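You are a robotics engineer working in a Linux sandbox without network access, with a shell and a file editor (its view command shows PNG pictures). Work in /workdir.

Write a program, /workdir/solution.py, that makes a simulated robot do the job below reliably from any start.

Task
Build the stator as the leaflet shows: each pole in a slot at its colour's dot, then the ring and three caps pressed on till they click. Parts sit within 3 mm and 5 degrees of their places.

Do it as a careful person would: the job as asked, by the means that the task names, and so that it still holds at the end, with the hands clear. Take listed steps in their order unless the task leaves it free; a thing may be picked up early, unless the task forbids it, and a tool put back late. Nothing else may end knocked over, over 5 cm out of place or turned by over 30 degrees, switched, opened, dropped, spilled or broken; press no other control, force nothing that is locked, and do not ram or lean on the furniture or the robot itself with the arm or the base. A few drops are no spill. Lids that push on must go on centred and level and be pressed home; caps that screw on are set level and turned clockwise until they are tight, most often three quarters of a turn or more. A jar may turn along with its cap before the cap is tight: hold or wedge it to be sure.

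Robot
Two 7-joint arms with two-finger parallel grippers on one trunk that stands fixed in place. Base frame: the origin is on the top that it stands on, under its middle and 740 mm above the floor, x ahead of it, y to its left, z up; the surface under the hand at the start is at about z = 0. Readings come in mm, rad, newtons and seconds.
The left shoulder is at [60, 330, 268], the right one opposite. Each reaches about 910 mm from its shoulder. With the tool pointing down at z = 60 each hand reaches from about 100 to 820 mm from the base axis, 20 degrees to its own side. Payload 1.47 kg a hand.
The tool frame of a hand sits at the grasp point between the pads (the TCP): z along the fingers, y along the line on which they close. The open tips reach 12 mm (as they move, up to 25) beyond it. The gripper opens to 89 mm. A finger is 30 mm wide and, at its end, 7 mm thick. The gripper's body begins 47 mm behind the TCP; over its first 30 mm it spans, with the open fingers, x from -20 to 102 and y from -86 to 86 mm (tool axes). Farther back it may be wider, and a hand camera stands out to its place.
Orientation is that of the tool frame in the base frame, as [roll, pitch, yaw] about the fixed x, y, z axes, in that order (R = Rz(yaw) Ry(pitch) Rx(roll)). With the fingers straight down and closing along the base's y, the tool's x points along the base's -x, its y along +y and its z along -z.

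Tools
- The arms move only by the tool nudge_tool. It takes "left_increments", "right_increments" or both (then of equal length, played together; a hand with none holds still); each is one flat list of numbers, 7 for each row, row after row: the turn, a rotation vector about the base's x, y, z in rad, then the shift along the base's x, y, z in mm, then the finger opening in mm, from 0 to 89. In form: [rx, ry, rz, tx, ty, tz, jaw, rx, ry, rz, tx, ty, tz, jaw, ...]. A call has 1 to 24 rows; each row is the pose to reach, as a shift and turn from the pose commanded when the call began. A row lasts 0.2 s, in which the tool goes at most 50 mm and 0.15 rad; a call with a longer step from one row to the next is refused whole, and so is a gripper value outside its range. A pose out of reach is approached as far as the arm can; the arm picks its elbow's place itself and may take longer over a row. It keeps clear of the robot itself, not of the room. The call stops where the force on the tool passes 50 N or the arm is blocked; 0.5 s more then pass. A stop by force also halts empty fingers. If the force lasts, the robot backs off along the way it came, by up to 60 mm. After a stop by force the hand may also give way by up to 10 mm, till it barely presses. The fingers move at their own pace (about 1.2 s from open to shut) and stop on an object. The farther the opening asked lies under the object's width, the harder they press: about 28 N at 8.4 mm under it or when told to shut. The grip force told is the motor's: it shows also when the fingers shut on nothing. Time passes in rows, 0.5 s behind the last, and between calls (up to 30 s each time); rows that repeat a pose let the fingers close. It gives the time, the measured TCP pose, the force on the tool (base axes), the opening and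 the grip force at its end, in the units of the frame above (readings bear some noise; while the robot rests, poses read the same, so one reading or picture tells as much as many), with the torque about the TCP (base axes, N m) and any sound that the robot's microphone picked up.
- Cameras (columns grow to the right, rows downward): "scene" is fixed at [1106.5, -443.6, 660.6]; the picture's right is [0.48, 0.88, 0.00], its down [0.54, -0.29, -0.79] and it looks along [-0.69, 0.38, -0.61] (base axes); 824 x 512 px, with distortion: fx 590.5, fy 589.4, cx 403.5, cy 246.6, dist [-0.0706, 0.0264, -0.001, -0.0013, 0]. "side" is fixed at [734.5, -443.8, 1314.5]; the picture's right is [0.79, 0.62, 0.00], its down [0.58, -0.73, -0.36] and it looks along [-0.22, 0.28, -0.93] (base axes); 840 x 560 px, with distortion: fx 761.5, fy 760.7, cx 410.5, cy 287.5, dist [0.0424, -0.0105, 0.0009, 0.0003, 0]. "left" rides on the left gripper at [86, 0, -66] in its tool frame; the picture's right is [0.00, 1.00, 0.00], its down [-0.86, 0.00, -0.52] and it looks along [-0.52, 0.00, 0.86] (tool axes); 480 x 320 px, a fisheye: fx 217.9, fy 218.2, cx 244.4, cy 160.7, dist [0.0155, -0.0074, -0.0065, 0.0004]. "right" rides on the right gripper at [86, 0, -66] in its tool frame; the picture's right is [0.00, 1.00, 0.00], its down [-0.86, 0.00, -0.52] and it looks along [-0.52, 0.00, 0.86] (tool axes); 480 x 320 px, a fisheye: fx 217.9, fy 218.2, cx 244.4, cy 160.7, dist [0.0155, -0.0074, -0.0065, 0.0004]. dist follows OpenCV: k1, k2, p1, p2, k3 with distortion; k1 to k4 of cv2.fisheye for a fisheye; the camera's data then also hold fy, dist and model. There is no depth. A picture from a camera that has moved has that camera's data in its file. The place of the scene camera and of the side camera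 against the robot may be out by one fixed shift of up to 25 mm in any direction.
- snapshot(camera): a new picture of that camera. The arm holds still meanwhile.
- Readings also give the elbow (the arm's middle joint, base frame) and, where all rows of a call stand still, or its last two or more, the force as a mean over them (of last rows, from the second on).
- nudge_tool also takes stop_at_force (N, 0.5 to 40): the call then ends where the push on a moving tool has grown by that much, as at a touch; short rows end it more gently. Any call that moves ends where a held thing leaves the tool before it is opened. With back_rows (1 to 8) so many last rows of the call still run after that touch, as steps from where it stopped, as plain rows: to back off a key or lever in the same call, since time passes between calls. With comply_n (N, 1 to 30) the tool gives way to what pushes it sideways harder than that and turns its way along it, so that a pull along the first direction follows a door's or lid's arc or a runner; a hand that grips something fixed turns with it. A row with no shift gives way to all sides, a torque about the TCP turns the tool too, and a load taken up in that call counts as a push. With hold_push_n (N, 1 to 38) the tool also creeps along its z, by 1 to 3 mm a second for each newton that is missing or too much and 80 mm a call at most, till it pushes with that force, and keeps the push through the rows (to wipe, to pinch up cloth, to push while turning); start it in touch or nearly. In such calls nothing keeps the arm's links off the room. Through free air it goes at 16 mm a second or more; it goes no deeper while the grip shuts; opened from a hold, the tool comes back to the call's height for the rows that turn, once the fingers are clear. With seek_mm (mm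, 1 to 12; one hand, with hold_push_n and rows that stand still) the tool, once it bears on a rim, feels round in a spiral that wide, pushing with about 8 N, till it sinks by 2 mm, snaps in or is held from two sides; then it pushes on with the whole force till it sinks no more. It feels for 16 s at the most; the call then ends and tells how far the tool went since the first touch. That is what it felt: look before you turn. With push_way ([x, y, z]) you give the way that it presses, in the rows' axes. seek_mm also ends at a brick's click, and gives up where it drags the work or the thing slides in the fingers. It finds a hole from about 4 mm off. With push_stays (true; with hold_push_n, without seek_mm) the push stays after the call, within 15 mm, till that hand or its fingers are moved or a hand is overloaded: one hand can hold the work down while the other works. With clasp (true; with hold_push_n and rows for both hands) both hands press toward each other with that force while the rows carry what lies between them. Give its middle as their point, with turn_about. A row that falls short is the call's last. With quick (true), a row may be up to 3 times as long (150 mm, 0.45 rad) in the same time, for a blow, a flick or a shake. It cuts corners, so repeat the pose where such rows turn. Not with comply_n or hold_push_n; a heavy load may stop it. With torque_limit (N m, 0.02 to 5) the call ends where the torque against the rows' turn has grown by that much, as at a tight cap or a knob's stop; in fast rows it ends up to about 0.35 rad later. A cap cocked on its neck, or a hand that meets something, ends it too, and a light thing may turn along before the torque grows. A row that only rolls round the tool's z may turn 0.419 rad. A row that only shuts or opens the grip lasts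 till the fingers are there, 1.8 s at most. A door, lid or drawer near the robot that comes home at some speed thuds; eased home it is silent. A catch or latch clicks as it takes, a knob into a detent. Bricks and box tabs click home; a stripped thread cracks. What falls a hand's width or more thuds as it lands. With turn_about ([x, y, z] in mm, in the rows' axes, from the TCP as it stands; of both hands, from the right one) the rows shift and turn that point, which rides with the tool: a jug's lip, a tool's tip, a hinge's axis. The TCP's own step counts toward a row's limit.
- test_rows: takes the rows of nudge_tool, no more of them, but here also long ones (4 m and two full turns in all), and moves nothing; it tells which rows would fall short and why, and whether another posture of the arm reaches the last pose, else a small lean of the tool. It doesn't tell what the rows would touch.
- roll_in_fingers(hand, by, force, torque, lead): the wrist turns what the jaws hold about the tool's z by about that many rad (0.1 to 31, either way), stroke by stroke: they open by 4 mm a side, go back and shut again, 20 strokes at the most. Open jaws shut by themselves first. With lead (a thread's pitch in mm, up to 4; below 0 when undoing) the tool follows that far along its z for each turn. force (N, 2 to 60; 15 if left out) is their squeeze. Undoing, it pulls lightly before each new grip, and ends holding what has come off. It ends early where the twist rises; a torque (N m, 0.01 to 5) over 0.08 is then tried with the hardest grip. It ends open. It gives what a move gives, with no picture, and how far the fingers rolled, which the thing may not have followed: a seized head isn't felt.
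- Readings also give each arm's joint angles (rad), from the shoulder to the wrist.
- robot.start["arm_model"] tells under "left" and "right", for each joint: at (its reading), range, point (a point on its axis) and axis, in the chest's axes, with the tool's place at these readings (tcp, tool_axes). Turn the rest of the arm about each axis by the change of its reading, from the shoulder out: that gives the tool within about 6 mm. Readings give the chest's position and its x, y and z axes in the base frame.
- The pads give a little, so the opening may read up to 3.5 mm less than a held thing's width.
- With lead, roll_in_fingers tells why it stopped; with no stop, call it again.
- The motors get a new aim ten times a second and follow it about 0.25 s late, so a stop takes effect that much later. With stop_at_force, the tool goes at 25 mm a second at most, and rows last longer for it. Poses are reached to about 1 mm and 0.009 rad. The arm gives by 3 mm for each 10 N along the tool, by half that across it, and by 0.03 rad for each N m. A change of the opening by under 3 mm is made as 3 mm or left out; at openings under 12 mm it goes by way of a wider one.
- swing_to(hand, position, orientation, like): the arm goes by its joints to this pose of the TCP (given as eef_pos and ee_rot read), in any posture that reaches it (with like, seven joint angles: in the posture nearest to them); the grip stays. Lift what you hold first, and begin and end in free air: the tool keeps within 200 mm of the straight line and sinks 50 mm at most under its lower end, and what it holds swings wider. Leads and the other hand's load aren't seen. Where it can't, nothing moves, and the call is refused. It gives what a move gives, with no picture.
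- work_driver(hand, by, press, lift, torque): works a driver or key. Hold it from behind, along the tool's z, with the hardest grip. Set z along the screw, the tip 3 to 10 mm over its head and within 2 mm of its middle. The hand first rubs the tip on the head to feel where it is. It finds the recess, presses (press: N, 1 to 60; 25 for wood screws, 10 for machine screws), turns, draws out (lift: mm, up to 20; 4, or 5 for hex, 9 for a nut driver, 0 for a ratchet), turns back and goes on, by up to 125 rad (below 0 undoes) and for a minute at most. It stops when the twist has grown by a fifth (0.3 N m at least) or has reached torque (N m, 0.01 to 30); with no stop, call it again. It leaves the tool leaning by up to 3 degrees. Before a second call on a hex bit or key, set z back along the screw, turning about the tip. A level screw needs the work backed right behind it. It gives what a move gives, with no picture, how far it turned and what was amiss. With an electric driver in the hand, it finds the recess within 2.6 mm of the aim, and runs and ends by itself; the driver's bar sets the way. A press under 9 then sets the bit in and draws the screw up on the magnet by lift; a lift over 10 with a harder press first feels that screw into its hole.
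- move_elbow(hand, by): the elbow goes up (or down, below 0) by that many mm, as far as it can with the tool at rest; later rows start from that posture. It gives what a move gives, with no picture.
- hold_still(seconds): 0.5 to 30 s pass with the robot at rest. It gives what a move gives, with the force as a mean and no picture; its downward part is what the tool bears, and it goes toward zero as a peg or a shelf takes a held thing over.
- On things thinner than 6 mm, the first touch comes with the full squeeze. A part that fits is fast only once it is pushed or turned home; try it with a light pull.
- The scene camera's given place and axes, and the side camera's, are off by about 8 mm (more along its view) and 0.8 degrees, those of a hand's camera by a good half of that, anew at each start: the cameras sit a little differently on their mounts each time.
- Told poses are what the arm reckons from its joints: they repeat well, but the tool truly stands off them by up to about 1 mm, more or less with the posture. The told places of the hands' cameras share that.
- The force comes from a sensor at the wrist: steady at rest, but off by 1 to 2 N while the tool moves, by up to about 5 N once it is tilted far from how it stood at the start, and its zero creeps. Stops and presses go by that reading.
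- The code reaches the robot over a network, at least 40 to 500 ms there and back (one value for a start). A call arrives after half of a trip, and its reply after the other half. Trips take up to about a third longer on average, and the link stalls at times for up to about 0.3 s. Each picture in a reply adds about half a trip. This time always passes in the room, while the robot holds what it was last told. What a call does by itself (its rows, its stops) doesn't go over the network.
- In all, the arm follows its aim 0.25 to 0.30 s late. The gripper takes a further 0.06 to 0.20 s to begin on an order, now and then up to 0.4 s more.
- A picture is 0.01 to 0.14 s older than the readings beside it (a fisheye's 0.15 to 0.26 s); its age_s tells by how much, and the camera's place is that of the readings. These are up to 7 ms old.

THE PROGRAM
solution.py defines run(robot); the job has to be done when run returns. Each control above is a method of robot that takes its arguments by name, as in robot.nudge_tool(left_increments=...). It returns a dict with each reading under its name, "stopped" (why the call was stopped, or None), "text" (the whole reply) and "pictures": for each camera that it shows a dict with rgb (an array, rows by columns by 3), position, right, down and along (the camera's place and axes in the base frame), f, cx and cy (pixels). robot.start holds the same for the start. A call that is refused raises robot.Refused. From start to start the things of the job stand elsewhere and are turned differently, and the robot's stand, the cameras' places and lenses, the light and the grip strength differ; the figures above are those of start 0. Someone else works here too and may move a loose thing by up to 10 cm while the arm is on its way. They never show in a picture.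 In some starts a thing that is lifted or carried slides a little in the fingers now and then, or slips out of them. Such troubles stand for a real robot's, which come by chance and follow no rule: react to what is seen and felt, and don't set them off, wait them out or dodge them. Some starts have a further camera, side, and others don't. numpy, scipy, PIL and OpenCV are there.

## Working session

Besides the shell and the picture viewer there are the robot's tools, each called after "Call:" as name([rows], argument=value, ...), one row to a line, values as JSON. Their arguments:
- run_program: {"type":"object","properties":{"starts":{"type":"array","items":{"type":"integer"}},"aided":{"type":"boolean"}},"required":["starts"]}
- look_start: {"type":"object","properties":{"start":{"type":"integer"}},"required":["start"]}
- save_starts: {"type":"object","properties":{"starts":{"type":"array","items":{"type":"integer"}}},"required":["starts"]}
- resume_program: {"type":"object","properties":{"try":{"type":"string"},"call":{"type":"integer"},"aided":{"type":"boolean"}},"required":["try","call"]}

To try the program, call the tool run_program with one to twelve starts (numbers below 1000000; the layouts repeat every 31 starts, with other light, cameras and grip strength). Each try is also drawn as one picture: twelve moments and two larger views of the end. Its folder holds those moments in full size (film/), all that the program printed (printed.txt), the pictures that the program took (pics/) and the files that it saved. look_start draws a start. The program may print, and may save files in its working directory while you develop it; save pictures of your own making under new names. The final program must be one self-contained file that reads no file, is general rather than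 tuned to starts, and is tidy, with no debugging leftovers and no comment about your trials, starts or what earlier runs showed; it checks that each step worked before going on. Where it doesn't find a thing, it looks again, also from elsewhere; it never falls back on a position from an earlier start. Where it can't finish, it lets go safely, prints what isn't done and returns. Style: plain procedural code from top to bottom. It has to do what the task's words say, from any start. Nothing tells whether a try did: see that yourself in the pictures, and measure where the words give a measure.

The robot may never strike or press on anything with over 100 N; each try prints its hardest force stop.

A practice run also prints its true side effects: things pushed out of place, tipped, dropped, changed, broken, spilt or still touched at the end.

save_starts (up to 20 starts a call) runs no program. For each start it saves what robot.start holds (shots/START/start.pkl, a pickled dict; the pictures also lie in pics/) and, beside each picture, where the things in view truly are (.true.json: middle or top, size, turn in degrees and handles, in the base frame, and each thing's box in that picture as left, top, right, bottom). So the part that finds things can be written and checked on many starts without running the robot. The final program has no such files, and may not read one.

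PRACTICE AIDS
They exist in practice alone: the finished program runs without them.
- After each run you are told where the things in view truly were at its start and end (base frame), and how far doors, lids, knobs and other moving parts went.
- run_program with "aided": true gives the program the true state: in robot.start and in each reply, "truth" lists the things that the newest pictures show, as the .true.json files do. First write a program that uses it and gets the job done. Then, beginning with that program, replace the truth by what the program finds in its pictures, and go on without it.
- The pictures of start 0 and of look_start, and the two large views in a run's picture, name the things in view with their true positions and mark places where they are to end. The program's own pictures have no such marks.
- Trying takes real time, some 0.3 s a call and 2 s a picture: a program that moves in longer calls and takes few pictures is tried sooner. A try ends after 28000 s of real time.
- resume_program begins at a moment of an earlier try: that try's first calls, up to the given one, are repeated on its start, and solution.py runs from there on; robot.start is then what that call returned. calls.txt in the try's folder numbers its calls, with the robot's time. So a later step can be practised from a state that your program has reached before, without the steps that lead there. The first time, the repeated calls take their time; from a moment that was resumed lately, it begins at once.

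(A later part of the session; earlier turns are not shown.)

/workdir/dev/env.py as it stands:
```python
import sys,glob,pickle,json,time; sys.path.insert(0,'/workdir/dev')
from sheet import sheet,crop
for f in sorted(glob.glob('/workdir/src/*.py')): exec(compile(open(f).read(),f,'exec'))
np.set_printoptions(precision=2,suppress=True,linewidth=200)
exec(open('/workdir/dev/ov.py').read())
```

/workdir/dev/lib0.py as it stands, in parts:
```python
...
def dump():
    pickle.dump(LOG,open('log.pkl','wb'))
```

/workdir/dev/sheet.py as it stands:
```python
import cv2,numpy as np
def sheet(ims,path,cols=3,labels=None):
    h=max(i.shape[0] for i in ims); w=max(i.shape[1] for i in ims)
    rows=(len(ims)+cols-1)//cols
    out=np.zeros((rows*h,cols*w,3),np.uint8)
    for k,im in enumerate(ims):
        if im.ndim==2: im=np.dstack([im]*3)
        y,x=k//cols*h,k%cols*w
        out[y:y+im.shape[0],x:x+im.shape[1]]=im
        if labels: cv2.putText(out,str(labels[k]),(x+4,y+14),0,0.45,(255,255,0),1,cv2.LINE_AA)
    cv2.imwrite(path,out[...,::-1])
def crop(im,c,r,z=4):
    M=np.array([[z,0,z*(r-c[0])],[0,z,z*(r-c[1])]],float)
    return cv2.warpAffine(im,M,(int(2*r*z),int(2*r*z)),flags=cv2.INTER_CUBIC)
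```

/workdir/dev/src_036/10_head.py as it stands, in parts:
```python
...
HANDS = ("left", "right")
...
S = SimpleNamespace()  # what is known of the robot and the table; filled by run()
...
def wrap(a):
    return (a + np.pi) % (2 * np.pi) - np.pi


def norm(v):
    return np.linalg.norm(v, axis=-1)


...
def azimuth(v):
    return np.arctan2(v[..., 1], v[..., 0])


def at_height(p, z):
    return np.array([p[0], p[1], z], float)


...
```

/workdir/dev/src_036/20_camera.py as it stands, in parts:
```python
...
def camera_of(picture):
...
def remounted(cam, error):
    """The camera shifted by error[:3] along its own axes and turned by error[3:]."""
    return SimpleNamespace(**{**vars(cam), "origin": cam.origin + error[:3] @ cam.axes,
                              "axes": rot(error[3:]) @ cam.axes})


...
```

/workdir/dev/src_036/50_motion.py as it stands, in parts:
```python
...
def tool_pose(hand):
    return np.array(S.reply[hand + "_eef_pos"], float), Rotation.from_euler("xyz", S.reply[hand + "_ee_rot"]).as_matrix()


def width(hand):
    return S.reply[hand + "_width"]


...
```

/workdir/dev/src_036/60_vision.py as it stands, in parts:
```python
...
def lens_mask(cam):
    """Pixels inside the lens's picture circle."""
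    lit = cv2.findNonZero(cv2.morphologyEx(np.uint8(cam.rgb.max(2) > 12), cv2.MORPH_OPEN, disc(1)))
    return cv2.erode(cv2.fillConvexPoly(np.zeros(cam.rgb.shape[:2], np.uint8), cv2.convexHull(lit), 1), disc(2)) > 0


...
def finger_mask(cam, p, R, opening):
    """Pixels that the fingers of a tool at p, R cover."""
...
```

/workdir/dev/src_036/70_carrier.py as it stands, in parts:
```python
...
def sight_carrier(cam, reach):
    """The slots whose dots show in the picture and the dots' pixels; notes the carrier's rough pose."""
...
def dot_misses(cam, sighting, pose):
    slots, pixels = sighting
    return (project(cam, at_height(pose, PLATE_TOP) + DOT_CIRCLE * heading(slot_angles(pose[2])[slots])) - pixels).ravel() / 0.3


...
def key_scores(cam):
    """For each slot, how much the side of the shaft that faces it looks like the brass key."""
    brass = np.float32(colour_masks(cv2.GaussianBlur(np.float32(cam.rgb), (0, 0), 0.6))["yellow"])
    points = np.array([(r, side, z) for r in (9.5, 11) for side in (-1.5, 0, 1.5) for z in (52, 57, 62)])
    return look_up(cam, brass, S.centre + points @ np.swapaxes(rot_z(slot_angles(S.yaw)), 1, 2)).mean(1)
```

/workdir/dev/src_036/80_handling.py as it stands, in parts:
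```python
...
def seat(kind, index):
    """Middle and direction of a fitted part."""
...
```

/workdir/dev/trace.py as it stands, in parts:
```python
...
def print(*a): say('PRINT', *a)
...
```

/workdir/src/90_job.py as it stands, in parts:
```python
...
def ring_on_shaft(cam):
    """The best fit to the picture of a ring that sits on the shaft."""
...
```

```bash
cd /workdir && cat src/50_motion.py; grep -h -i "ring" runs/03[1235]_*/trace.txt | cut -c1-170 | head -60
```

```text
# ---------------------------------------------------------------- keeping clear

# Balls (x, y, z, radius) that wrap each link in its own frame.
LINK_BALLS = [
    [(0, 15, 0, 55), (0, -65, 0, 55), (0, 10, 90, 48), (0, -50, 90, 48), (0, 0, 170, 52)],
    [(-35, 25, -65, 48), (-35, -25, -65, 48), (0, 45, 0, 50), (0, -45, 0, 50)],
    [(-65, 25, 65, 46), (-65, -25, 65, 46), (-77, 0, 135, 46), (-77, 0, 190, 46)],
    [(0, 45, -90, 42), (0, -45, -90, 42), (0, 60, 0, 44), (0, -60, 0, 44)],
    [(-20, 0, 10, 50), (-76, 0, 5, 48), (-76, 0, 55, 45)],
    [(0, 0, -145, 46), (0, 24, -88, 40), (0, -24, -88, 40), (-40, 0, -102, 32), (55, 0, -100, 22), (86, 0, -74, 25)],
]
UPPER_BALLS, WRIST_BALLS, BODY_BALLS = slice(0, 5), slice(13, None), slice(2, 26)
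# The mast and the arms' columns, with the margin that the robot keeps from them.
MAST_BALLS = np.array([(-90, 0, 105, 34)] + [(-0.25 * (z - 100), 0, z, 31) for z in range(115, 800, 35)], float)
MAST_FOOT, MAST_PLATE = [(0, 0, 56, 42), (0, 0, 46, 90)], ((-27, 0, 94), (98, 25, 9))
COLUMN_BALLS = {hand: np.array([(*SHOULDER[hand][:2], z, 70) for z in range(-15, 290, 42)]) for hand in HANDS}
# The room that an arm needs wherever it rests.
RESTING_BALLS = {hand: np.vstack([COLUMN_BALLS[hand], (*SHOULDER[hand], 88), (*SHOULDER[hand] + 90 * UP, 75)])
                 for hand in HANDS}
TRANSIT_FLOOR, HOVER = 86.0, 160.0
LOWEST_ELBOW = 1.05  # the upper arm's greatest lean from upright
EASY = 12.0  # a posture that costs more than this is avoided


def other_hand(hand):
    return HANDS[1 - HANDS.index(hand)]


def tip_reach(opening):
    """How far the finger tips reach beyond the TCP at this opening."""
    return np.interp(opening, [0, 13, 25, 40, 50, 60, 89], [24.2, 24.9, 24.9, 23.9, 22.6, 20.8, 12.0])


def finger_balls(opening):
    half, tip = opening / 2, tip_reach(opening)
    return [(x, side * (half + y), tip - z, r) for side in (-1, 1)
            for x, y, z, r in ((-9, 4, 8, 7), (9, 4, 8, 7), (0, 10, 32, 17), (0, 18, 68, 24))]


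def arm_balls(hand, q, opening):
    """Balls round the arm, its fingers and what they hold, for postures q."""
    held = S.held[hand]
    tool = LINK_BALLS[-1] + finger_balls(opening) + ([(*held.p, SHAPES[held.kind].radius)] if held else [])
    balls = []
    for (origin, axes), local in zip(link_frames(hand, q), LINK_BALLS[:-1] + [tool]):
        local = np.array(local, float)
        centres = origin[..., None, :] + local[:, :3] @ np.swapaxes(axes, -1, -2)
        balls.append(np.concatenate([centres, np.broadcast_to(local[:, 3:], centres.shape[:-1] + (1,))], -1))
    return np.concatenate(balls, -2)


def balls_now(hand):
    return arm_balls(hand, joints(hand), S.jaw[hand])


def distance_to(things, points):
    """Distance of the points from the nearest of the things, which are upright cylinders (x, y, radius, height)."""
    things = np.reshape(things, (-1, 4))
    beside = norm(points[..., None, :2] - things[:, :2]) - things[:, 2]
    return np.hypot(np.maximum(beside, 0), np.maximum(points[..., 2:] - things[:, 3], 0)).min(-1, initial=np.inf)


def gap_between(a, b):
    """The smallest gap between the balls b and each set of balls in a."""
    squares = (a[..., :3] ** 2).sum(-1)[..., None] + (b[..., None, :, :3] ** 2).sum(-1) - 2 * a[..., :3] @ np.swapaxes(b[..., :3], -1, -2)
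    return (np.sqrt(abs(squares)) - a[..., :, None, 3] - b[..., None, :, 3]).min((-2, -1))


def spare_room(hand, q, opening, floor=-np.inf, things=()):
    """Spare room round the arm in postures q: to things nearby, to the floor given, and to the partition."""
    balls = arm_balls(hand, q, opening)
    centres, z, radii, wrist = balls[..., :3], balls[..., 2], balls[..., 3], balls[..., WRIST_BALLS, :]
    gaps = np.min([to_leaflet(centres) - np.minimum(0.4 * radii, 12), distance_to([*things, *MAST_FOOT], centres),
                   np.maximum(on_grid(S.to_bins, centres) - 20, z - BIN_HEIGHT),
                   norm(np.maximum(abs(centres - MAST_PLATE[0]) - MAST_PLATE[1], 0)) - 4], 0)
    nearby = np.min([(gaps - radii).min(-1), gap_between(wrist, balls[..., UPPER_BALLS, :]),
                     gap_between(balls, np.vstack([MAST_BALLS, RESTING_BALLS[other_hand(hand)]])),
                     gap_between(wrist, COLUMN_BALLS[hand]), (z - radii)[..., BODY_BALLS].min(-1)], 0)
    # The elbow strays from the planned way more than the shoulder and the hand do.
    margins = (8, min(55, S.wall[1] - SHOULDER[hand] @ S.wall[0] - 66))
    partition = S.wall[1] - centres @ S.wall[0] - radii - np.interp(z, (270, 380), margins)
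    return np.stack([nearby, (z - radii).min(-1) - floor, partition.min(-1)], -1)


def is_clear(hand, q):
    """Whether the arm with its fingers open is free in all the postures q."""
    return (spare_room(hand, q, 89) > 0).all()


def strain(q):
    """Grows as a posture nears a joint's limit, a straight, folded or low elbow, or a straight wrist."""
    spare = np.minimum(q - JOINT_LOW, JOINT_HIGH - q)
    return (30 * np.maximum(0, np.array([0.3, 0.3, 0.3, 0.15, 0.3, 0.2, 0.65]) - spare).sum(-1)
            + 6 * np.maximum(0, 1.1 - q[..., 3]) + 25 * np.maximum(0, q[..., 3] - 2.6) + 20 * np.maximum(0, 0.4 - abs(q[..., 5]))
            + 60 * np.maximum(0, abs(q[..., 1]) - LOWEST_ELBOW) * (q[..., 3] > 1.2))


def effort(hand, q, start):
    """Cost of going from `start` to postures q; a high elbow is liked, postures near those that failed are not."""
    cost = strain(q) + 0.4 * norm(q - start) + 10 - link_frames(hand, q)[1][0][:, 2] / 60 + 4 * (q[:, 5] < 0)
    return cost + sum(4 * np.exp(-norm((q - failed)[:, :6]) ** 2 / 0.5) for failed in S.failed[hand])


def station(hand, p, R, opening, things=(), start=None):
    """The best posture over the pose p, R from which the tool can go straight down to it, and its cost."""
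    rise = max(HOVER - p[2], 0)
    low = postures(hand, p, R)
    high = postures(hand, p + rise * UP, R) if len(low) else low
    if not len(high):
        return None, np.inf
    cost = effort(hand, high, joints(hand) if start is None else start)
    best = np.argsort(cost)[:160:4]
    high, cost = high[best], cost[best]
    elbows = [link_frames(hand, q)[1][0] for q in (low, high)]
    apart = norm(high[:, None] - low) + norm(elbows[1][:, None] - elbows[0]) / 100
    low = low[np.argmin(apart, 1)]
    room = spare_room(hand, np.array([low, (low + high) / 2, high]), opening, things=things).min(0)
    cost += strain(low) + 0.1 * np.maximum(0, 35 - room[:, 0]) + 0.3 * np.maximum(0, 8 - room.min(1))
    cost += sum(8 * np.exp(-(norm(p - at) / 40) ** 2 - (norm(rotvec(R @ axes.T)) / 0.3) ** 2) for at, axes in S.blocked)
    cost[(room < 0).any(1) | (apart.min(1) > 0.5 + rise / 60)] = np.inf
    return high[np.argmin(cost)], cost.min()


def steps_between(a, b):
    return np.linspace(a, b, int(norm(b - a) / 0.05) + 2)


def level_way(hand, start, goal):
    """Postures from start to goal that keep the tool just over the straight line between the two."""
    way = np.linspace(start, goal, int(norm((goal - start)[:6]) / 0.7) + 2)
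    p, R = link_frames(hand, way)[-1]
    for k, place in list(enumerate(np.linspace(p[0], p[-1], len(way))))[1:-1]:
        q = postures(hand, place + 25 * UP, R[k])
        if len(q):
            way[k] = q[np.argmin(norm(q - way[k]))]
    return way


def find_way(hand, start, goal):
    """Postures that lead from start to goal with straight joint moves between them, or None. Parts are carried low."""
    other_balls, ceiling = balls_now(other_hand(hand)), 280 if S.held[hand] else 520

    def room(q):
        p, R = link_frames(hand, q)[-1]
        limits = [gap_between(arm_balls(hand, q, S.jaw[hand]), other_balls) - 25, ceiling - p[..., 2],
                  -100 * R[..., 2, 2] - 50, 150 - on_grid(S.to_mat, p)]
        return np.concatenate([np.stack(limits, -1), spare_room(hand, q, S.jaw[hand], TRANSIT_FLOOR)], -1)

    if room(goal)[0] < 0:
        return None
    needed = np.minimum(room(np.array([start, goal])).min(0) - 3, 4)

    def is_free(a, b):
        return (room(steps_between(a, b)) > needed).all()

    for way in [level_way(hand, start, goal)] * bool(S.held[hand]) + [(start, goal)]:
        if all(is_free(a, b) for a, b in zip(way, way[1:])) and norm(np.diff(way, axis=0)).sum() < 1.4 * norm(goal - start) + 0.1:
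            return list(way[1:])
    # Grow a tree of free moves from each end until they meet.
    trees = [[[start]], [[goal]]]
    for turn in range(600):
        grown, waiting, ceiling = trees[turn % 2], trees[1 - turn % 2], min(ceiling + 1, 520)
        tries = start + (goal - start) * S.random.random((40, 1)) + S.random.normal(0, min(0.3 + turn / 150, 1.2), (40, 7))
        tries = np.clip(tries, JOINT_LOW + 0.15, JOINT_HIGH - 0.15)
        tries[:, 1] = tries[:, 1].clip(-LOWEST_ELBOW, LOWEST_ELBOW)
        tries = tries[(room(tries) > needed).all(1) & (tries[:, 3] > 0.6)]
        if not len(tries):
            continue
        branch = min(grown, key=lambda way: norm(way[-1] - tries[0]))
        via = branch[-1] + (tries[0] - branch[-1]) * min(1, 1.2 / norm(tries[0] - branch[-1]))
        if not is_free(branch[-1], via):
            continue
        grown.append(branch + [via])
        facing = min(waiting, key=lambda way: norm(way[-1] - via))
        if is_free(via, facing[-1]):
            way = (grown[-1] + facing[::-1])[::-1 if turn % 2 else 1]
            short = [0]
            while short[-1] < len(way) - 1:
                short.append(next(k for k in range(len(way) - 1, 0, -1)
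                                  if k == short[-1] + 1 or is_free(way[short[-1]], way[k])))
            return [way[k] for k in short[1:]]
    return None


# ---------------------------------------------------------------- moving

LOST = "left the tool"  # the robot's words when a thing slips out of the fingers


def joints(hand):
    return np.array(S.reply[hand + "_joint angles"])


def tool_pose(hand):
    return np.array(S.reply[hand + "_eef_pos"], float), Rotation.from_euler("xyz", S.reply[hand + "_ee_rot"]).as_matrix()


def width(hand):
    return S.reply[hand + "_width"]


def listen(reply):
    """Counts the clicks heard, less the parts heard coming loose."""
    heard = reply.get("heard") or ""
    S.clicks += heard.count("snap") + heard.count("click") - heard.count("pop")
    return reply


def take_reply(hand, reply, p, R, settled, expected="as much as was asked"):
    """Notes a move's readings and the pose commanded after it. Gives why it stopped, if that was to be expected."""
    stop = reply["stopped"] or ""
    S.reply, S.settled = listen(reply), settled and not stop
    S.aim[hand] = tool_pose(hand) if stop else (p, R)
    if S.held[hand] if LOST in stop else stop and expected not in stop:
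        raise Setback(stop)
    return stop


def swing(hand, q, halvings=3):
    """Goes to the posture by the joints; a step that the robot refuses is made in two halves."""
    p, R = link_frames(hand, q)[-1]
    try:
        reply = S.robot.swing_to(hand=hand, position=p.tolist(), like=q.tolist(),
                                 orientation=Rotation.from_matrix(R).as_euler("xyz").tolist())
    except S.robot.Refused as refusal:
        if not halvings:
            raise Setback(f"the {hand} arm cannot swing there ({refusal})")
        swing(hand, (joints(hand) + q) / 2, halvings - 1)
        return swing(hand, q, halvings - 1)
    take_reply(hand, reply, p, R, False)
    if norm(balls_now(hand) - arm_balls(hand, q, S.jaw[hand])).max() > 50:
        raise Setback(f"the {hand} arm has taken another posture than was asked")


def follow_way(hand, goal):
    """Goes to the posture on a free way, in swings short enough to keep to it; tells whether there was one."""
    way = find_way(hand, joints(hand), goal)
    S.failed[hand].append(goal)
    for a, b in zip([joints(hand)] + way, way) if way else []:
        through_straight_wrist = 4 * (min(a[5], b[5]) < 0.3 and max(a[5], b[5]) > -0.3)
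        count = int(max(norm((b - a)[:6]), through_straight_wrist * abs(b[5] - a[5]))) + 1
        for q in np.linspace(a, b, count + 1)[1:]:
            swing(hand, q)
    if way:
        S.failed[hand].pop()
    return bool(way)


def resting_postures(hand):
    """Easy postures with the hand high over the mat."""
    spots = [(at_height(SHOULDER[hand] + reach * heading(yaw), 340), yaw)
             for yaw in np.radians(np.arange(-120, 121, 15)) for reach in (290, 380)]
    q = np.vstack([postures(hand, p, pointing_down(yaw))[::4] for p, yaw in spots if on_grid(S.to_mat, p) < 140])
    q = q[effort(hand, q, q) < 0.6 * EASY]
    return q[(spare_room(hand, q, 89) > (20, 0, 5)).all(1)]


def step_aside(hand, busy):
    """Takes the arm to a resting posture well away from the balls `busy`."""
    q = S.resting[hand]
    gaps = np.array([gap_between(balls, busy) for balls in arm_balls(hand, q, S.jaw[hand])])
    for _ in range(3):
        if not len(q) or follow_way(hand, q[np.argmin(effort(hand, q, joints(hand)) - 2 * np.sqrt(gaps.clip(0, 150)))]):
            return


def travel(hand, goal):
    """Goes to the posture. The other arm makes room; if that is not enough, this one first draws back."""
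    other = other_hand(hand)
    for draw_back in (False, True):
        if draw_back:
            step_aside(hand, balls_now(other))
        busy = arm_balls(hand, np.linspace(joints(hand), goal, 6), S.jaw[hand]).reshape(-1, 4)
        if gap_between(balls_now(other), busy) < 70:
            step_aside(other, busy)
        if follow_way(hand, goal):
            return
    raise Setback(f"there is no free way for the {hand} arm")


def move(hand, p, R=None, step=25.0, settle=2, **options):
    """Takes the tool straight to the pose; tells whether the touch asked for in the options ended the move."""
    p0, R0 = S.aim[hand]
    R = R0 if R is None else R
    turn = rotvec(R @ R0.T)
    count = int(np.clip(np.ceil(max(norm(p - p0) / step, norm(turn) / 0.1)), 1, 24 - settle))
    rows = [[*(turn * k / count), *((p - p0) * k / count), S.jaw[hand]] for k in [*range(1, count + 1)] + [count] * settle]
    reply = S.robot.nudge_tool(**{hand + "_increments": np.ravel(rows).tolist()}, **options)
    stop = take_reply(hand, reply, p, R, True)
    if LOST in stop:  # empty finger tips have only come off what they pressed on
        return move(hand, p, R, step, settle, **options)
    return bool(stop)


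def move_exactly(hand, p, R, **options):
    """Moves to the pose and takes out what the arm falls short by."""
    touched = move(hand, p, R, **options)
    at, axes = tool_pose(hand)
    if norm(at - p) > 8 and not touched:
        S.blocked.append((p, R))
        raise Setback(f"the {hand} arm falls short of the pose")
    if not touched and (norm(at - p) > 0.6 or norm(rotvec(R @ axes.T)) > 0.008):
        move(hand, 2 * p - at, R @ axes.T @ R)


def push_down(hand, force, **options):
    reply = S.robot.nudge_tool(**{hand + "_increments": [0, 0, 0, 0, 0, 0, S.jaw[hand]] * 12}, hold_push_n=force, **options)
    stopped = take_reply(hand, reply, *S.aim[hand], False, expected="")
    S.aim[hand] = tool_pose(hand)
    return stopped


def press(hand, force, **seeking):
    """Pushes straight down, feeling round if asked, then eases off."""
    if not push_down(hand, force, **seeking):
        push_down(hand, 2)


def rise_to(hand, z, step=25.0):
    p = S.aim[hand][0]
    if p[2] < z - 1:
        move(hand, at_height(p, z), step=step)
        if norm(tool_pose(hand)[0] - S.aim[hand][0]) > 1.5:  # a push has left its mark on the commanded pose
            S.aim[hand] = tool_pose(hand)


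def set_jaw(hand, opening):
    if S.jaw[hand] != min(opening, 89):
        S.jaw[hand] = float(min(opening, 89))
        move(hand, S.aim[hand][0], settle=1)


def rest():
    S.reply, S.settled = listen(S.robot.hold_still(seconds=0.5)), True


 878 match_part -> ring [ 300.7 -111.8   14. ] y-139.6 up1.0 mis0.08 mk1.0 li0.93 conn[300, -113, 14]y-49t0
 882 match_part -> ring [ 300.7 -111.8   14. ] y-139.6 up1.0 mis0.07 mk1.0 li0.97 conn[300, -113, 14]y-49t0
 884 match_part -> ring [ 300.3 -111.6   14. ] y-140.0 up1.0 mis0.11 mk1.0 li0.97 conn[300, -113, 14]y-49t0
 895 INJECT ring slot 0 [('red', np.int64(0)), ('red', np.int64(3)), ('red', np.int64(6)), ('yellow', np.int64(1)), ('yellow', np.int64(7)), ('yellow', np.int64(4)), ('bl
 899 PRINT ring: injected; trying again.
 924 find_stray -> ring [ 370.9 -249.6   39. ] votes 0.56 views 4 conn[363, -255, 58]y-129t0
 930 search_table ring
1036 match_part -> ring NONE at [ 856.8 -266.    12. ] blue[937, -293, 50]y-43t0
1040 match_part -> ring NONE at [ 998.2 -471.8   12. ] yell[1054, -410, 50]y-48t0
1040 search_table ring
1170 find_stray -> ring [ 368.3 -254.3   43. ] votes 0.59 views 4 conn[363, -255, 58]y-129t0
1179 PRINT ring: the part on the stator does not come free; trying again.
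1180 search_table ring
1281 match_part -> ring NONE at [ -61.1 -389.5   12. ] yell[321, -255, 31]y-180t0
1281 search_table ring
1416 find_stray -> ring [ 370.7 -239.5   51. ] votes 0.58 views 4 conn[363, -254, 58]y-129t0
1426 PRINT ring: the part on the stator does not come free; trying again.
1427 search_table ring
1555 find_stray -> ring [ 383.1 -251.5   47. ] votes 0.55 views 4 conn[363, -254, 58]y-127t0
1562 PRINT ring: the part on the stator does not come free; trying again.
1563 search_table ring
1688 match_part -> ring NONE at [ 865.4 -263.5   12. ] blue[937, -293, 50]y-43t0
1688 search_table ring
1851 find_stray -> ring [ 365.9 -269.6   55. ] votes 0.59 views 3 conn[363, -255, 58]y-128t0
1861 PRINT ring: the left arm has taken another posture than was asked; trying again.
1862 search_table ring
2007 match_part -> ring NONE at [-234.4 -209.3   12. ] yell[321, -255, 31]y-180t0
2007 search_table ring
2119 match_part -> ring NONE at [ 463.5 -325.3   12. ] blue[402, -268, 31]y-19t0
2119 search_table ring
2282 find_stray -> ring [ 353.4 -259.5   47. ] votes 0.59 views 4 conn[363, -255, 58]y-128t0
2292 PRINT ring: the part on the stator does not come free; trying again.
2293 search_table ring
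2405 match_part -> ring NONE at [-283.8 -181.2   12. ] yell[321, -255, 31]y-180t0
2405 search_table ring
2541 match_part -> ring NONE at [  72.1 -529.4   12. ] blue[331, -282, 31]y-141t0
2548 match_part -> ring NONE at [-203.8 -242.8   12. ] yell[321, -255, 31]y-180t0
2548 search_table ring
2674 match_part -> ring NONE at [ 868.9 -265.3   12. ] blue[937, -293, 50]y-43t0
2674 search_table ring
2808 match_part -> ring NONE at [ -21.9 -457.6   12. ] blue[331, -282, 31]y-141t0
2814 match_part -> ring NONE at [ 863.3 -262.    12. ] blue[937, -293, 50]y-43t0
2814 search_table ring
2953 PRINT ring: the right arm cannot swing there (it found no way there; nothing moved); trying again.
2954 search_table ring
3057 match_part -> ring NONE at [-293.8 -158.8   12. ] yell[321, -255, 31]y-180t0
3057 search_table ring
3225 find_stray -> ring [ 355.9 -242.3   39. ] votes 0.57 views 4 conn[363, -255, 58]y-129t0
3238 PRINT ring: the part on the stator does not come free; trying again.
3239 search_table ring
3418 find_stray -> ring [ 382.1 -267.9   47. ] votes 0.55 views 4 conn[364, -253, 58]y-131t0
3425 PRINT ring: the fingers shut on nothing; trying again.
3426 search_table ring
3557 match_part -> ring NONE at [ 859.5 -274.5   12. ] blue[937, -293, 50]y-43t0
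3557 search_table ring
3730 find_stray -> ring [ 371.9 -224.2   51. ] votes 0.59 views 4 conn[364, -237, 58]y-128t0
3749 PRINT ring: the part on the stator does not come free; trying again.
3750 search_table ring
3910 find_stray -> ring [ 355.8 -225.8   43. ] votes 0.58 views 4 conn[363, -236, 58]y-126t0
3917 PRINT ring: the part on the stator does not come free; trying again.
```

```bash
cd /workdir && cat > dev/ring2.py <<'E'
exec(open('dev/env.py').read())
import os
def load(f):
    d=json.load(open(f));d['rgb']=cv2.imread(f[:-4]+'png')[...,::-1].copy()
    c=camera_of(d);c.valid=lens_mask(c);c.name='left' if 'left' in f else 'right';return c
run=sys.argv[1]
js=sorted(glob.glob(f'runs/{run}/pics/*_left.json')+glob.glob(f'runs/{run}/pics/*_right.json'),key=lambda f:int(os.path.basename(f).split('_')[0]))
for f in js[-24:]:
    c=load(f);print(os.path.basename(f),c.origin)
E
python dev/ring2.py 036_start1013; grep -h ring_on_shaft runs/0*/trace.txt | cut -c1-140
```

```text
756_left.json [381.  410.6 226.2]
759_left.json [304.1 233.8 226.4]
762_left.json [480.2 155.8 226.5]
765_left.json [579.8 529.4 226.5]
769_left.json [405.  526.6 226.7]
771_left.json [405.2 525.5 141.9]
780_left.json [500.8 334.1 226.6]
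782_left.json [500.3 333.8 171.8]
787_left.json [499.3 333.1 151.9]
800_left.json [433.9  40.2 226.5]
804_left.json [435.3  55.3 226.4]
806_left.json [434.6  62.2 141.3]
814_left.json [514.9 343.4 227.1]
817_left.json [515.6 345.  176.9]
834_left.json [458.6 -10.8 226.1]
838_left.json [461.1  -8.6 226. ]
840_left.json [454.  -16.2 141.5]
848_left.json [423.3 350.4 226.2]
850_left.json [423.8 349.5 177. ]
867_right.json [274.4  83.4 226.5]
873_left.json [299.5  27.3 226.2]
875_left.json [300.2  19.8 141.3]
884_left.json [491.5 255.3 226.4]
886_left.json [491.9 255.7 177.5]
 506 ring_on_shaft -> 1.3 mis0.14 [ 416.2 -120.4   58.6] conn[416, -120, 58]y92t0
 677 ring_on_shaft -> 1.9 mis0.15 [245.4 254.5  58.9] conn[244, 254, 58]y-94t0
 555 ring_on_shaft -> 0.3 mis0.15 [265.8  94.6  57.8] conn[266, 93, 58]y84t0
 533 ring_on_shaft -> 2.4 mis0.15 [ 382.  -168.9   58.9] conn[382, -169, 58]y-43t0
 537 ring_on_shaft -> -0.0 mis0.15 [ 381.7 -169.4   58.9] conn[382, -169, 58]y-45t0
```

```bash
cd /workdir && cat > dev/ring2.py <<'E'
exec(open('dev/env.py').read())
import os
def load(f):
    d=json.load(open(f));d['rgb']=cv2.imread(f[:-4]+'png')[...,::-1].copy()
    c=camera_of(d);c.valid=lens_mask(c);c.name='left' if 'left' in f else 'right';c.n=int(os.path.basename(f).split('_')[0]);return c
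def tool_of(c):
    # tool axes from camera axes
    A=np.array([[0,1,0],[-.857,0,-.515],[-.515,0,.857]]);R=c.axes.T@A
    return c.origin-R@np.array([86,0,-66.]),R
def setup(run):
    js=sorted(glob.glob(f'runs/{run}/pics/*_left.json')+glob.glob(f'runs/{run}/pics/*_right.json'),key=lambda f:int(os.path.basename(f).split('_')[0]))
    cams=[load(f) for f in js]
    cal=[c for c in cams[:32] if abs(tool_of(c)[0][2]-190)<2 or abs(tool_of(c)[0][2]-145)<2]
    S.centre=at_height(tool_of(cal[0])[0],0);S.yaw=0.;S.dot_colours=np.zeros((9,3));S.calibrated=[];S.mount={h:np.zeros(6) for h in HANDS}
    close=[]
    for c in cal[:3]: sight_carrier(c,220)
    for h in HANDS:
        views=[(c,s) for c in cal if c.name==h for s in [sight_carrier(c,140)] if s]
        if len(views)<4: continue
        def misses(x): return np.concatenate([dot_misses(remounted(c,x[:6]),s,x[6:]) for c,s in views]+[x[:6]/(5,5,5,.01,.01,.01)])
        r=least_squares(misses,np.r_[np.zeros(6),S.centre[:2],S.yaw],loss='soft_l1')
        S.mount[h],S.centre,S.yaw=r.x[:6],at_height(r.x[6:],0),r.x[8];close+=[remounted(c,r.x[:6]) for c,_ in views]
    S.calibrated=list(HANDS)
    S.key=int(np.argmax(sum(key_scores(c) for c in close)))
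    return cams
if __name__=='__main__':
  for run in sorted(glob.glob('runs/'+sys.argv[1])):
    run=os.path.basename(run);cams=setup(run);out=[];ims=[]
    first=[k for k,c in enumerate(cams) if norm((tool_of(c)[0]-S.centre)[:2])<12 and 75<tool_of(c)[0][2]<95 and k>len(cams)-45]
    for k,c in enumerate(cams):
        p,R=tool_of(c)
        if not first or k<first[0] or norm((p-S.centre)[:2])>40: continue
        w=70 if k in first else 13
        c=remounted(c,S.mount[c.name]);c.valid=c.valid&~finger_mask(c,p,R,w)
        f=ring_on_shaft(c)
        out.append(f"{c.n}{'*' if k in first else ''}:{np.degrees(wrap(azimuth(f.R[:,0])-seat('ring',0)[1])):.1f}(c{np.degrees(S.yaw):.1f} m{f.misfit:.2f}"+(f" tool{np.degrees(wrap(azimuth(R[:,0])-seat('ring',0)[1])):.1f}" if k in first else '')+')')
    print(run[-4:],' '.join(out),flush=True)
E
time python dev/ring2.py '036_*'
```

```text
1009 618*:-1.2(c-9.7 m0.21 tool0.1) 649:-0.1(c-9.7 m0.08) 651:-3.0(c-9.7 m0.09) 692:1.1(c-9.8 m0.15) 694:-3.8(c-9.7 m0.11) 743:-0.1(c-9.7 m0.19) 745:7.7(c-9.7 m0.15)
1010 497*:-0.5(c20.1 m0.12 tool-0.2) 527:0.0(c20.1 m0.11) 529:-3.9(c20.2 m0.11) 605:0.4(c20.1 m0.16) 607:5.9(c20.2 m0.14) 822:1.3(c20.2 m0.53) 824:-0.0(c20.3 m0.48)
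1011 528*:-1.0(c-0.4 m0.17 tool59.8) 557:2.2(c-0.4 m0.11) 559:-5.1(c-0.4 m0.09) 590:1.3(c-0.4 m0.13) 592:-2.6(c-0.4 m0.13) 625:1.6(c-0.3 m0.49) 627:2.2(c-0.4 m0.43)
1012 761*:0.3(c16.7 m0.14 tool-180.0) 799:1.6(c16.4 m0.13) 801:1.3(c16.4 m0.15) 836:1.5(c16.4 m0.19) 838:-2.0(c16.4 m0.10) 871:1.8(c16.5 m0.29) 873:1.7(c16.4 m0.11)
1013 787*:-1.2(c16.0 m0.15 tool-60.2) 814:-3.1(c15.9 m0.12) 817:1.6(c15.9 m0.10) 848:-4.5(c16.0 m0.45) 850:-4.0(c15.9 m0.46) 884:-4.1(c15.8 m0.52) 886:-3.7(c15.8 m0.46)
1014 590*:-4.9(c-18.5 m0.23 tool120.0) 594*:0.9(c-18.5 m0.24 tool124.7) 633:3.2(c-18.7 m0.15) 636:3.5(c-18.7 m0.15) 667:5.8(c-18.9 m0.24) 670:6.6(c-18.9 m0.15) 701:3.7(c-18.9 m0.35) 704:-6.0(c-18.9 m0.13)
1015 491*:0.1(c-10.3 m0.19 tool-0.0) 519:0.9(c-10.5 m0.12) 521:-0.2(c-10.4 m0.14) 556:0.0(c-10.3 m0.16) 558:-1.5(c-10.3 m0.16) 629:5.0(c-10.3 m0.27) 631:-5.0(c-10.3 m0.13)
1016 616*:-1.8(c-7.2 m0.12 tool119.8) 655:-0.8(c-7.2 m0.14) 657:0.7(c-7.1 m0.14) 689:-0.1(c-7.1 m0.22) 691:2.1(c-7.1 m0.16) 732:-1.3(c-7.1 m0.34) 734:-2.9(c-7.1 m0.17)
1017 641*:-0.6(c-7.9 m0.14 tool59.8) 672:-1.1(c-8.0 m0.17) 674:2.5(c-8.0 m0.16) 706:2.5(c-7.8 m0.18) 708:3.6(c-8.0 m0.15) 740:-0.5(c-7.9 m0.51) 742:0.4(c-7.8 m0.46)
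1018 614*:-0.4(c-4.6 m0.24 tool-0.5) 644:-2.2(c-4.6 m0.13) 646:-1.8(c-4.6 m0.20) 679:0.5(c-4.6 m0.14) 681:-2.4(c-4.7 m0.14) 719:-2.2(c-4.5 m0.51) 721:-3.2(c-4.5 m0.47)
1019 
1020 470*:2.4(c-5.4 m0.34 tool179.9) 500:-1.2(c-5.4 m0.17) 502:-1.3(c-5.5 m0.24) 556:-0.9(c-5.5 m0.17) 558:-5.2(c-5.4 m0.13) 621:1.0(c-5.3 m0.57) 623:0.4(c-5.1 m0.53)
real	4m5.528s
user	3m32.724s
sys	0m24.333s
```

```bash
cd /workdir && cat > dev/ring3.py <<'E'
import pickle,glob,re,numpy as np
for run in sorted(glob.glob('runs/0[23]*')):
    try: L=pickle.load(open(run+'/log.pkl','rb'));T=open(run+'/trace.txt').read()
    except Exception: continue
    m=re.findall(r'(\d+) ring_on_shaft -> (\S+)',T)
    out=[];last=None
    for e in L:
        if not e['truth']: continue
        ring=[t for t in e['truth'] if 'ring' in t['name']];car=[t for t in e['truth'] if 'carrier' in t['name']]
        if ring and car and ring[0]['centre'][2]>50 and np.hypot(*(np.array(ring[0]['centre'])-car[0]['centre'])[:2])<5:
            k=(round(ring[0]['centre'][2],1),round((ring[0]['yaw']-car[0]['yaw']+90)%180-90,1))
            if k!=last: out.append((e['n'],)+k)
            last=k
    if out: print(run,m,out[:8])
E
python dev/ring3.py
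```

```text
runs/021_start13 [] [(414, 143.0, -1.0), (416, 88.0, -1.0), (421, 58.0, -1.0), (435, 57.0, 0.0)]
runs/021_start18 [] [(488, 142.0, 0.0), (490, 88.0, 0.0), (495, 58.0, 0.0), (509, 57.0, 0.0)]
runs/021_start19 [] [(401, 143.0, 1.0), (403, 88.0, 1.0), (407, 58.0, 1.0), (421, 57.0, 1.0)]
runs/021_start23 [] [(412, 142.0, 1.0), (414, 88.0, 1.0), (418, 58.0, 1.0), (441, 57.0, 1.0)]
runs/021_start27 [] [(399, 143.0, 1.0), (401, 88.0, 1.0), (405, 58.0, 0.0), (420, 57.0, 0.0)]
runs/021_start29 [] [(600, 142.0, 1.0), (602, 89.0, 1.0), (607, 58.0, 0.0), (620, 57.0, 0.0)]
runs/021_start3 [] [(505, 143.0, -1.0), (507, 88.0, -1.0), (513, 58.0, -1.0), (529, 57.0, -1.0), (867, 57.0, 0.0), (1077, 57.0, -1.0), (1977, 57.0, 0.0), (2470, 57.0, -1.0)]
runs/021_start4 [] [(403, 142.0, -1.0), (405, 88.0, -1.0), (409, 58.0, -1.0), (422, 57.0, -1.0)]
runs/021_start5 [] [(485, 142.0, 1.0), (487, 87.0, -3.0), (491, 58.0, -3.0), (495, 58.0, 2.0), (510, 57.0, 2.0)]
runs/021_start6 [] [(456, 143.0, -1.0), (458, 89.0, -1.0), (464, 58.0, 0.0), (478, 57.0, 0.0)]
runs/021_start8 [] [(410, 142.0, 0.0), (412, 88.0, 0.0), (416, 58.0, 0.0), (432, 57.0, 0.0)]
runs/025_start0 [] [(399, 143.0, 0.0), (401, 89.0, 0.0), (407, 58.0, 1.0), (422, 57.0, 1.0)]
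runs/025_start17 [] [(422, 138.0, 4.0), (424, 84.0, 4.0), (428, 58.0, 4.0), (432, 58.0, -1.0), (445, 57.0, -1.0)]
runs/025_start23 [] [(400, 143.0, 1.0), (402, 89.0, 1.0), (407, 58.0, 0.0), (421, 57.0, 0.0)]
runs/025_start27 [] [(454, 142.0, -2.0), (456, 89.0, 0.0), (460, 58.0, 0.0), (476, 57.0, 0.0)]
runs/025_start3 [] [(454, 143.0, -1.0), (456, 88.0, -1.0), (461, 58.0, 0.0), (474, 57.0, 0.0)]
runs/025_start7 [] [(408, 142.0, -1.0), (410, 89.0, 0.0), (414, 58.0, 0.0), (428, 57.0, 0.0)]
runs/026_start23 [] [(9, 57.0, 0.0)]
runs/027_start11 [] [(1098, 142.0, 1.0), (1100, 89.0, 1.0), (1106, 58.0, 3.0), (1120, 57.0, 2.0)]
runs/027_start9 [] [(737, 142.0, 0.0), (739, 88.0, 0.0), (743, 58.0, 0.0), (747, 58.0, -2.0), (760, 57.0, -2.0)]
runs/031_start12 [] [(892, 142.0, 1.0), (894, 88.0, 0.0), (899, 58.0, 0.0), (1428, 58.0, 2.0), (1564, 58.0, 1.0), (2294, 58.0, 0.0), (3240, 58.0, -2.0), (3427, 58.0, 1.0)]
runs/031_start5 [] [(1062, 142.0, 5.0), (1064, 88.0, 5.0), (1069, 58.0, 3.0), (1643, 58.0, 4.0), (1905, 58.0, 7.0), (2117, 58.0, 4.0), (2431, 58.0, 5.0), (2732, 58.0, -5.0)]
runs/032_start5 [] [(694, 143.0, 1.0), (696, 89.0, 1.0), (702, 71.0, 1.0)]
runs/032_start9 [('506', '1.3')] [(442, 143.0, 0.0), (444, 89.0, 0.0), (449, 58.0, 1.0), (500, 142.0, 0.0), (502, 88.0, 0.0), (506, 58.0, 0.0)]
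runs/035_start20 [('677', '1.9')] [(670, 142.0, 0.0), (672, 88.0, 0.0), (677, 58.0, 0.0), (699, 57.0, 0.0)]
runs/035_start26 [('555', '0.3')] [(548, 143.0, 0.0), (550, 88.0, 0.0), (555, 58.0, -1.0), (570, 57.0, -1.0)]
runs/035_start4 [('533', '2.4'), ('537', '-0.0')] [(526, 143.0, 0.0), (528, 89.0, 0.0), (533, 58.0, 0.0), (537, 58.0, -2.0), (551, 57.0, -2.0)]
```

```bash
cd /workdir && cat dev/ov.py; cat dev/sheet.py; cat > dev/ring4.py <<'E'
exec(open('dev/env.py').read())
# collect pictures of the ring on the shaft, with truth
D=[]
for run in sorted(glob.glob('runs/0[123]*')):
    try: L=pickle.load(open(run+'/log.pkl','rb'))
    except Exception: continue
    n=0
    for e in L:
        if not e['truth'] or e['cam'] not in HANDS: continue
        ring=[t for t in e['truth'] if 'ring' in t['name']];car=[t for t in e['truth'] if 'carrier' in t['name']]
        if ring and car and 55<ring[0]['centre'][2]<60 and np.hypot(*(np.array(ring[0]['centre'])-car[0]['centre'])[:2])<5:
            h=e['cam'];S.reply=e['st'];p,R=tool_pose(h)
            d=np.hypot(*(p-ring[0]['centre'])[:2])
            if d<70 and p[2]<200 and width(h)>40 and n<8:
                n+=1;D.append((run,e,ring[0],car[0]));print(run,e['n'],p.round(),round(d),width(h),ring[0]['yaw'],car[0]['yaw'],ring[0]['centre'][2],'mount' in e)
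pickle.dump(D,open('dev/shaft.pkl','wb'));print(len(D))
E
python dev/ring4.py
```

```text
def overlay(view,shape,p,R,z=4):
    im=np.uint8(np.clip(255*(cv2.resize(view.rgb,None,fx=z,fy=z,interpolation=cv2.INTER_CUBIC).clip(0,255)/255)**.7,0,255))
    f=draw(view,shape,p,R,z);m=shape.materials[f]*100+(f if shape is not RING and shape is not CAP else np.where(np.r_[0,abs(shape.normals[:,2])>1e-6][f],f,0))
    e=(m!=np.roll(m,1,0))|(m!=np.roll(m,1,1));o=im.copy();o[e]=(0,255,255)
    return cv2.resize(np.hstack([im,o]),(440,220),interpolation=cv2.INTER_AREA)
KIND={'red ':'red','yell':'yellow','blue':'blue','conn':'ring','mask':'cap'}
def mk(pic,st=None,h=None,cal=None):
    cam=camera_of(pic)
    cam.valid = lens_mask(cam)
    if h in HANDS:
        if cal is not None: cam=remounted(cam,cal[h])
        S.reply=st;cam.valid&=~finger_mask(cam,*tool_pose(h),width(h))&~stand_mask(cam)&~balls_mask(cam,balls_now(other_hand(h)))
    elif st: S.reply=st;cam.valid&=~balls_mask(cam,np.vstack([balls_now(h) for h in HANDS]),15)&~stand_mask(cam)
    cam.name=h
    return cam
def start_of(i):
    s=pickle.load(open(f'/workdir/shots/{i}/start.pkl','rb'));T={}
    for c in s['pictures']:
        for t in json.load(open(f'/workdir/shots/{i}/pics/000_{c}.true.json'))['things']: T[t['name'],tuple(t['centre'])]=t
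    return s,[t for t in T.values() if ' bin' not in t['name']]
def cam_of(e):
    pic=dict(e['pic']);pic['rgb']=cv2.imdecode(pic['rgb'],1);return mk(pic,e['st'],e['cam'],e['mount'])
def say(*a): print(*a)
def setup(run):
    L=pickle.load(open(f'/workdir/runs/{run}/log.pkl','rb'))
    S.held=dict.fromkeys(HANDS);S.jaw=dict.fromkeys(HANDS,89.);S.random=np.random.default_rng(0);S.calibrated=list(HANDS);S.loose=[];S.failed={h:[] for h in HANDS};S.dot_colours=np.zeros((9,3));S.yaw=0.;S.key=0;S.fitted=[];S.clicks=0;S.blocked=[];S.in_vain=[]
    cams=[cam_of(e) for e in L[:8]];S.centre=carrier_candidates(cams)[0];map_room(cams,S.centre)
    return L
import cv2,numpy as np
def sheet(ims,path,cols=3,labels=None):
    h=max(i.shape[0] for i in ims); w=max(i.shape[1] for i in ims)
    rows=(len(ims)+cols-1)//cols
    out=np.zeros((rows*h,cols*w,3),np.uint8)
    for k,im in enumerate(ims):
        if im.ndim==2: im=np.dstack([im]*3)
        y,x=k//cols*h,k%cols*w
        out[y:y+im.shape[0],x:x+im.shape[1]]=im
        if labels: cv2.putText(out,str(labels[k]),(x+4,y+14),0,0.45,(255,255,0),1,cv2.LINE_AA)
    cv2.imwrite(path,out[...,::-1])
def crop(im,c,r,z=4):
    M=np.array([[z,0,z*(r-c[0])],[0,z,z*(r-c[1])]],float)
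    return cv2.warpAffine(im,M,(int(2*r*z),int(2*r*z)),flags=cv2.INTER_CUBIC)Traceback (most recent call last):
  File "/workdir/dev/ring4.py", line 9, in <module>
    if not e['truth'] or e['cam'] not in HANDS: continue
           ~^^^^^^^^^
TypeError: tuple indices must be integers or slices, not str
```

```bash
cd /workdir && sed -i "s/        if not e\['truth'\] or/        if not isinstance(e,dict) or 'mount' not in e or not e['truth'] or/" dev/ring4.py && python dev/ring4.py
```

```text
runs/021_start13 421 [459. -38.  75.] 0 69.5 -6.0 -5.0 58.0 True
runs/021_start18 495 [ 372. -173.   76.] 1 69.6 -131.0 -131.0 58.0 True
runs/021_start19 407 [ 382. -194.   76.] 1 69.7 -29.0 -30.0 58.0 True
runs/021_start23 418 [501. -79.  76.] 1 69.7 1.0 0.0 58.0 True
runs/021_start27 405 [554. -55.  76.] 1 69.6 90.0 90.0 58.0 True
runs/021_start29 607 [234. 176.  76.] 2 69.6 99.0 99.0 58.0 True
runs/021_start3 513 [364. 208.  75.] 0 69.6 64.0 65.0 58.0 True
runs/021_start3 844 [407. 232. 160.] 49 69.6 64.0 65.0 57.0 True
runs/021_start3 847 [341. 253. 160.] 50 69.6 64.0 65.0 57.0 True
runs/021_start3 850 [320. 185. 160.] 50 69.6 64.0 65.0 57.0 True
runs/021_start3 853 [387. 165. 160.] 49 69.6 64.0 65.0 57.0 True
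runs/021_start3 1056 [392. 251. 160.] 55 88.8 64.0 64.0 57.0 True
runs/021_start3 1060 [319. 233. 160.] 51 88.8 64.0 64.0 57.0 True
runs/021_start3 1065 [333. 164. 160.] 50 88.8 64.0 64.0 57.0 True
runs/021_start4 409 [ 384. -167.   76.] 1 69.7 -44.0 -43.0 58.0 True
runs/021_start5 491 [281. 308.  78.] 1 70.3 -91.0 -88.0 58.0 True
runs/021_start5 495 [281. 308.  78.] 1 70.3 -86.0 -88.0 58.0 True
runs/021_start6 464 [214. -40.  75.] 0 69.6 71.0 71.0 58.0 True
runs/021_start8 416 [454.  45.  76.] 1 69.6 120.0 120.0 58.0 True
runs/025_start0 407 [472.  47.  73.] 1 69.6 -178.0 -179.0 58.0 True
runs/025_start17 428 [ 344. -234.   81.] 0 70.1 -35.0 -39.0 58.0 True
runs/025_start17 432 [ 344. -234.   81.] 0 70.1 -40.0 -39.0 58.0 True
runs/025_start23 407 [499. -80.  76.] 1 69.7 0.0 0.0 58.0 True
runs/025_start27 460 [552. -53.  76.] 1 69.6 92.0 92.0 58.0 True
runs/025_start3 461 [366. 207.  75.] 1 69.6 64.0 64.0 58.0 True
runs/025_start7 414 [560. -16.  76.] 1 69.8 -2.0 -2.0 58.0 True
runs/027_start11 1106 [371. 300.  76.] 1 70.3 157.0 154.0 58.0 True
runs/027_start11 1146 [418. 322. 160.] 51 70.0 157.0 155.0 57.0 True
runs/027_start11 1149 [351. 347. 160.] 49 70.0 157.0 155.0 57.0 True
runs/027_start11 1155 [326. 280. 160.] 50 69.1 157.0 155.0 57.0 True
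runs/027_start11 1160 [391. 256. 160.] 50 70.0 157.0 155.0 57.0 True
runs/027_start11 1177 [390. 303. 160.] 19 70.0 157.0 155.0 57.0 True
runs/027_start11 1228 [421. 313. 160.] 51 70.3 157.0 155.0 57.0 True
runs/027_start11 1234 [360. 350. 160.] 49 70.3 157.0 155.0 57.0 True
runs/027_start9 743 [ 416. -120.   76.] 1 69.4 92.0 92.0 58.0 True
runs/027_start9 747 [ 416. -120.   76.] 1 69.4 90.0 92.0 58.0 True
runs/027_start9 812 [ 464. -105.  160.] 51 69.4 90.0 92.0 57.0 True
runs/027_start9 815 [401. -73. 160.] 49 69.4 90.0 92.0 57.0 True
runs/027_start9 821 [ 370. -136.  160.] 48 69.8 90.0 92.0 57.0 True
runs/027_start9 826 [ 432. -167.  160.] 50 69.4 90.0 92.0 57.0 True
runs/027_start9 847 [ 456. -110.  160.] 43 69.8 90.0 92.0 57.0 True
runs/027_start9 932 [ 466. -115.  160.] 51 69.4 90.0 92.0 57.0 True
runs/031_start12 905 [ 409. -231.  160.] 51 69.7 -129.0 -129.0 58.0 True
runs/031_start12 910 [ 341. -210.  160.] 50 69.7 -129.0 -129.0 58.0 True
runs/031_start12 917 [ 320. -276.  160.] 48 70.0 -129.0 -129.0 58.0 True
runs/031_start12 924 [ 387. -298.  160.] 50 69.7 -129.0 -129.0 58.0 True
runs/031_start12 930 [ 365. -253.  160.] 2 70.0 -129.0 -129.0 58.0 True
runs/031_start12 1150 [ 401. -222.  160.] 51 69.7 -129.0 -129.0 58.0 True
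runs/031_start12 1160 [ 330. -217.  160.] 50 70.0 -129.0 -129.0 58.0 True
runs/031_start12 1164 [ 326. -286.  160.] 48 70.0 -129.0 -129.0 58.0 True
runs/031_start5 1073 [311. 341. 160.] 50 70.3 -84.0 -87.0 58.0 True
runs/031_start5 1076 [241. 341. 160.] 49 70.3 -84.0 -87.0 58.0 True
runs/031_start5 1092 [241. 269. 160.] 50 70.0 -84.0 -87.0 58.0 True
runs/031_start5 1096 [312. 270. 160.] 50 70.0 -84.0 -87.0 58.0 True
runs/031_start5 1099 [276. 306. 160.] 1 70.0 -84.0 -87.0 58.0 True
runs/031_start5 1456 [321. 329. 160.] 50 70.3 -84.0 -87.0 58.0 True
runs/031_start5 1459 [253. 350. 160.] 49 70.3 -84.0 -87.0 58.0 True
runs/031_start5 1474 [232. 282. 160.] 50 70.0 -84.0 -87.0 58.0 True
runs/032_start9 453 [ 462. -103.  160.] 51 69.8 93.0 92.0 58.0 True
runs/032_start9 456 [399. -74. 160.] 49 69.8 93.0 92.0 58.0 True
runs/032_start9 462 [ 370. -139.  160.] 49 69.8 93.0 92.0 58.0 True
runs/032_start9 466 [ 434. -167.  160.] 51 69.8 93.0 92.0 58.0 True
runs/032_start9 506 [ 416. -120.   76.] 1 69.4 92.0 92.0 58.0 True
runs/035_start20 677 [245. 255.  76.] 1 69.5 -94.0 -94.0 58.0 True
runs/035_start26 555 [266.  93.  75.] 0 69.8 84.0 85.0 58.0 True
runs/035_start4 533 [ 382. -170.   76.] 1 69.7 -43.0 -43.0 58.0 True
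runs/035_start4 537 [ 382. -170.   76.] 1 69.7 -45.0 -43.0 58.0 True
67
```

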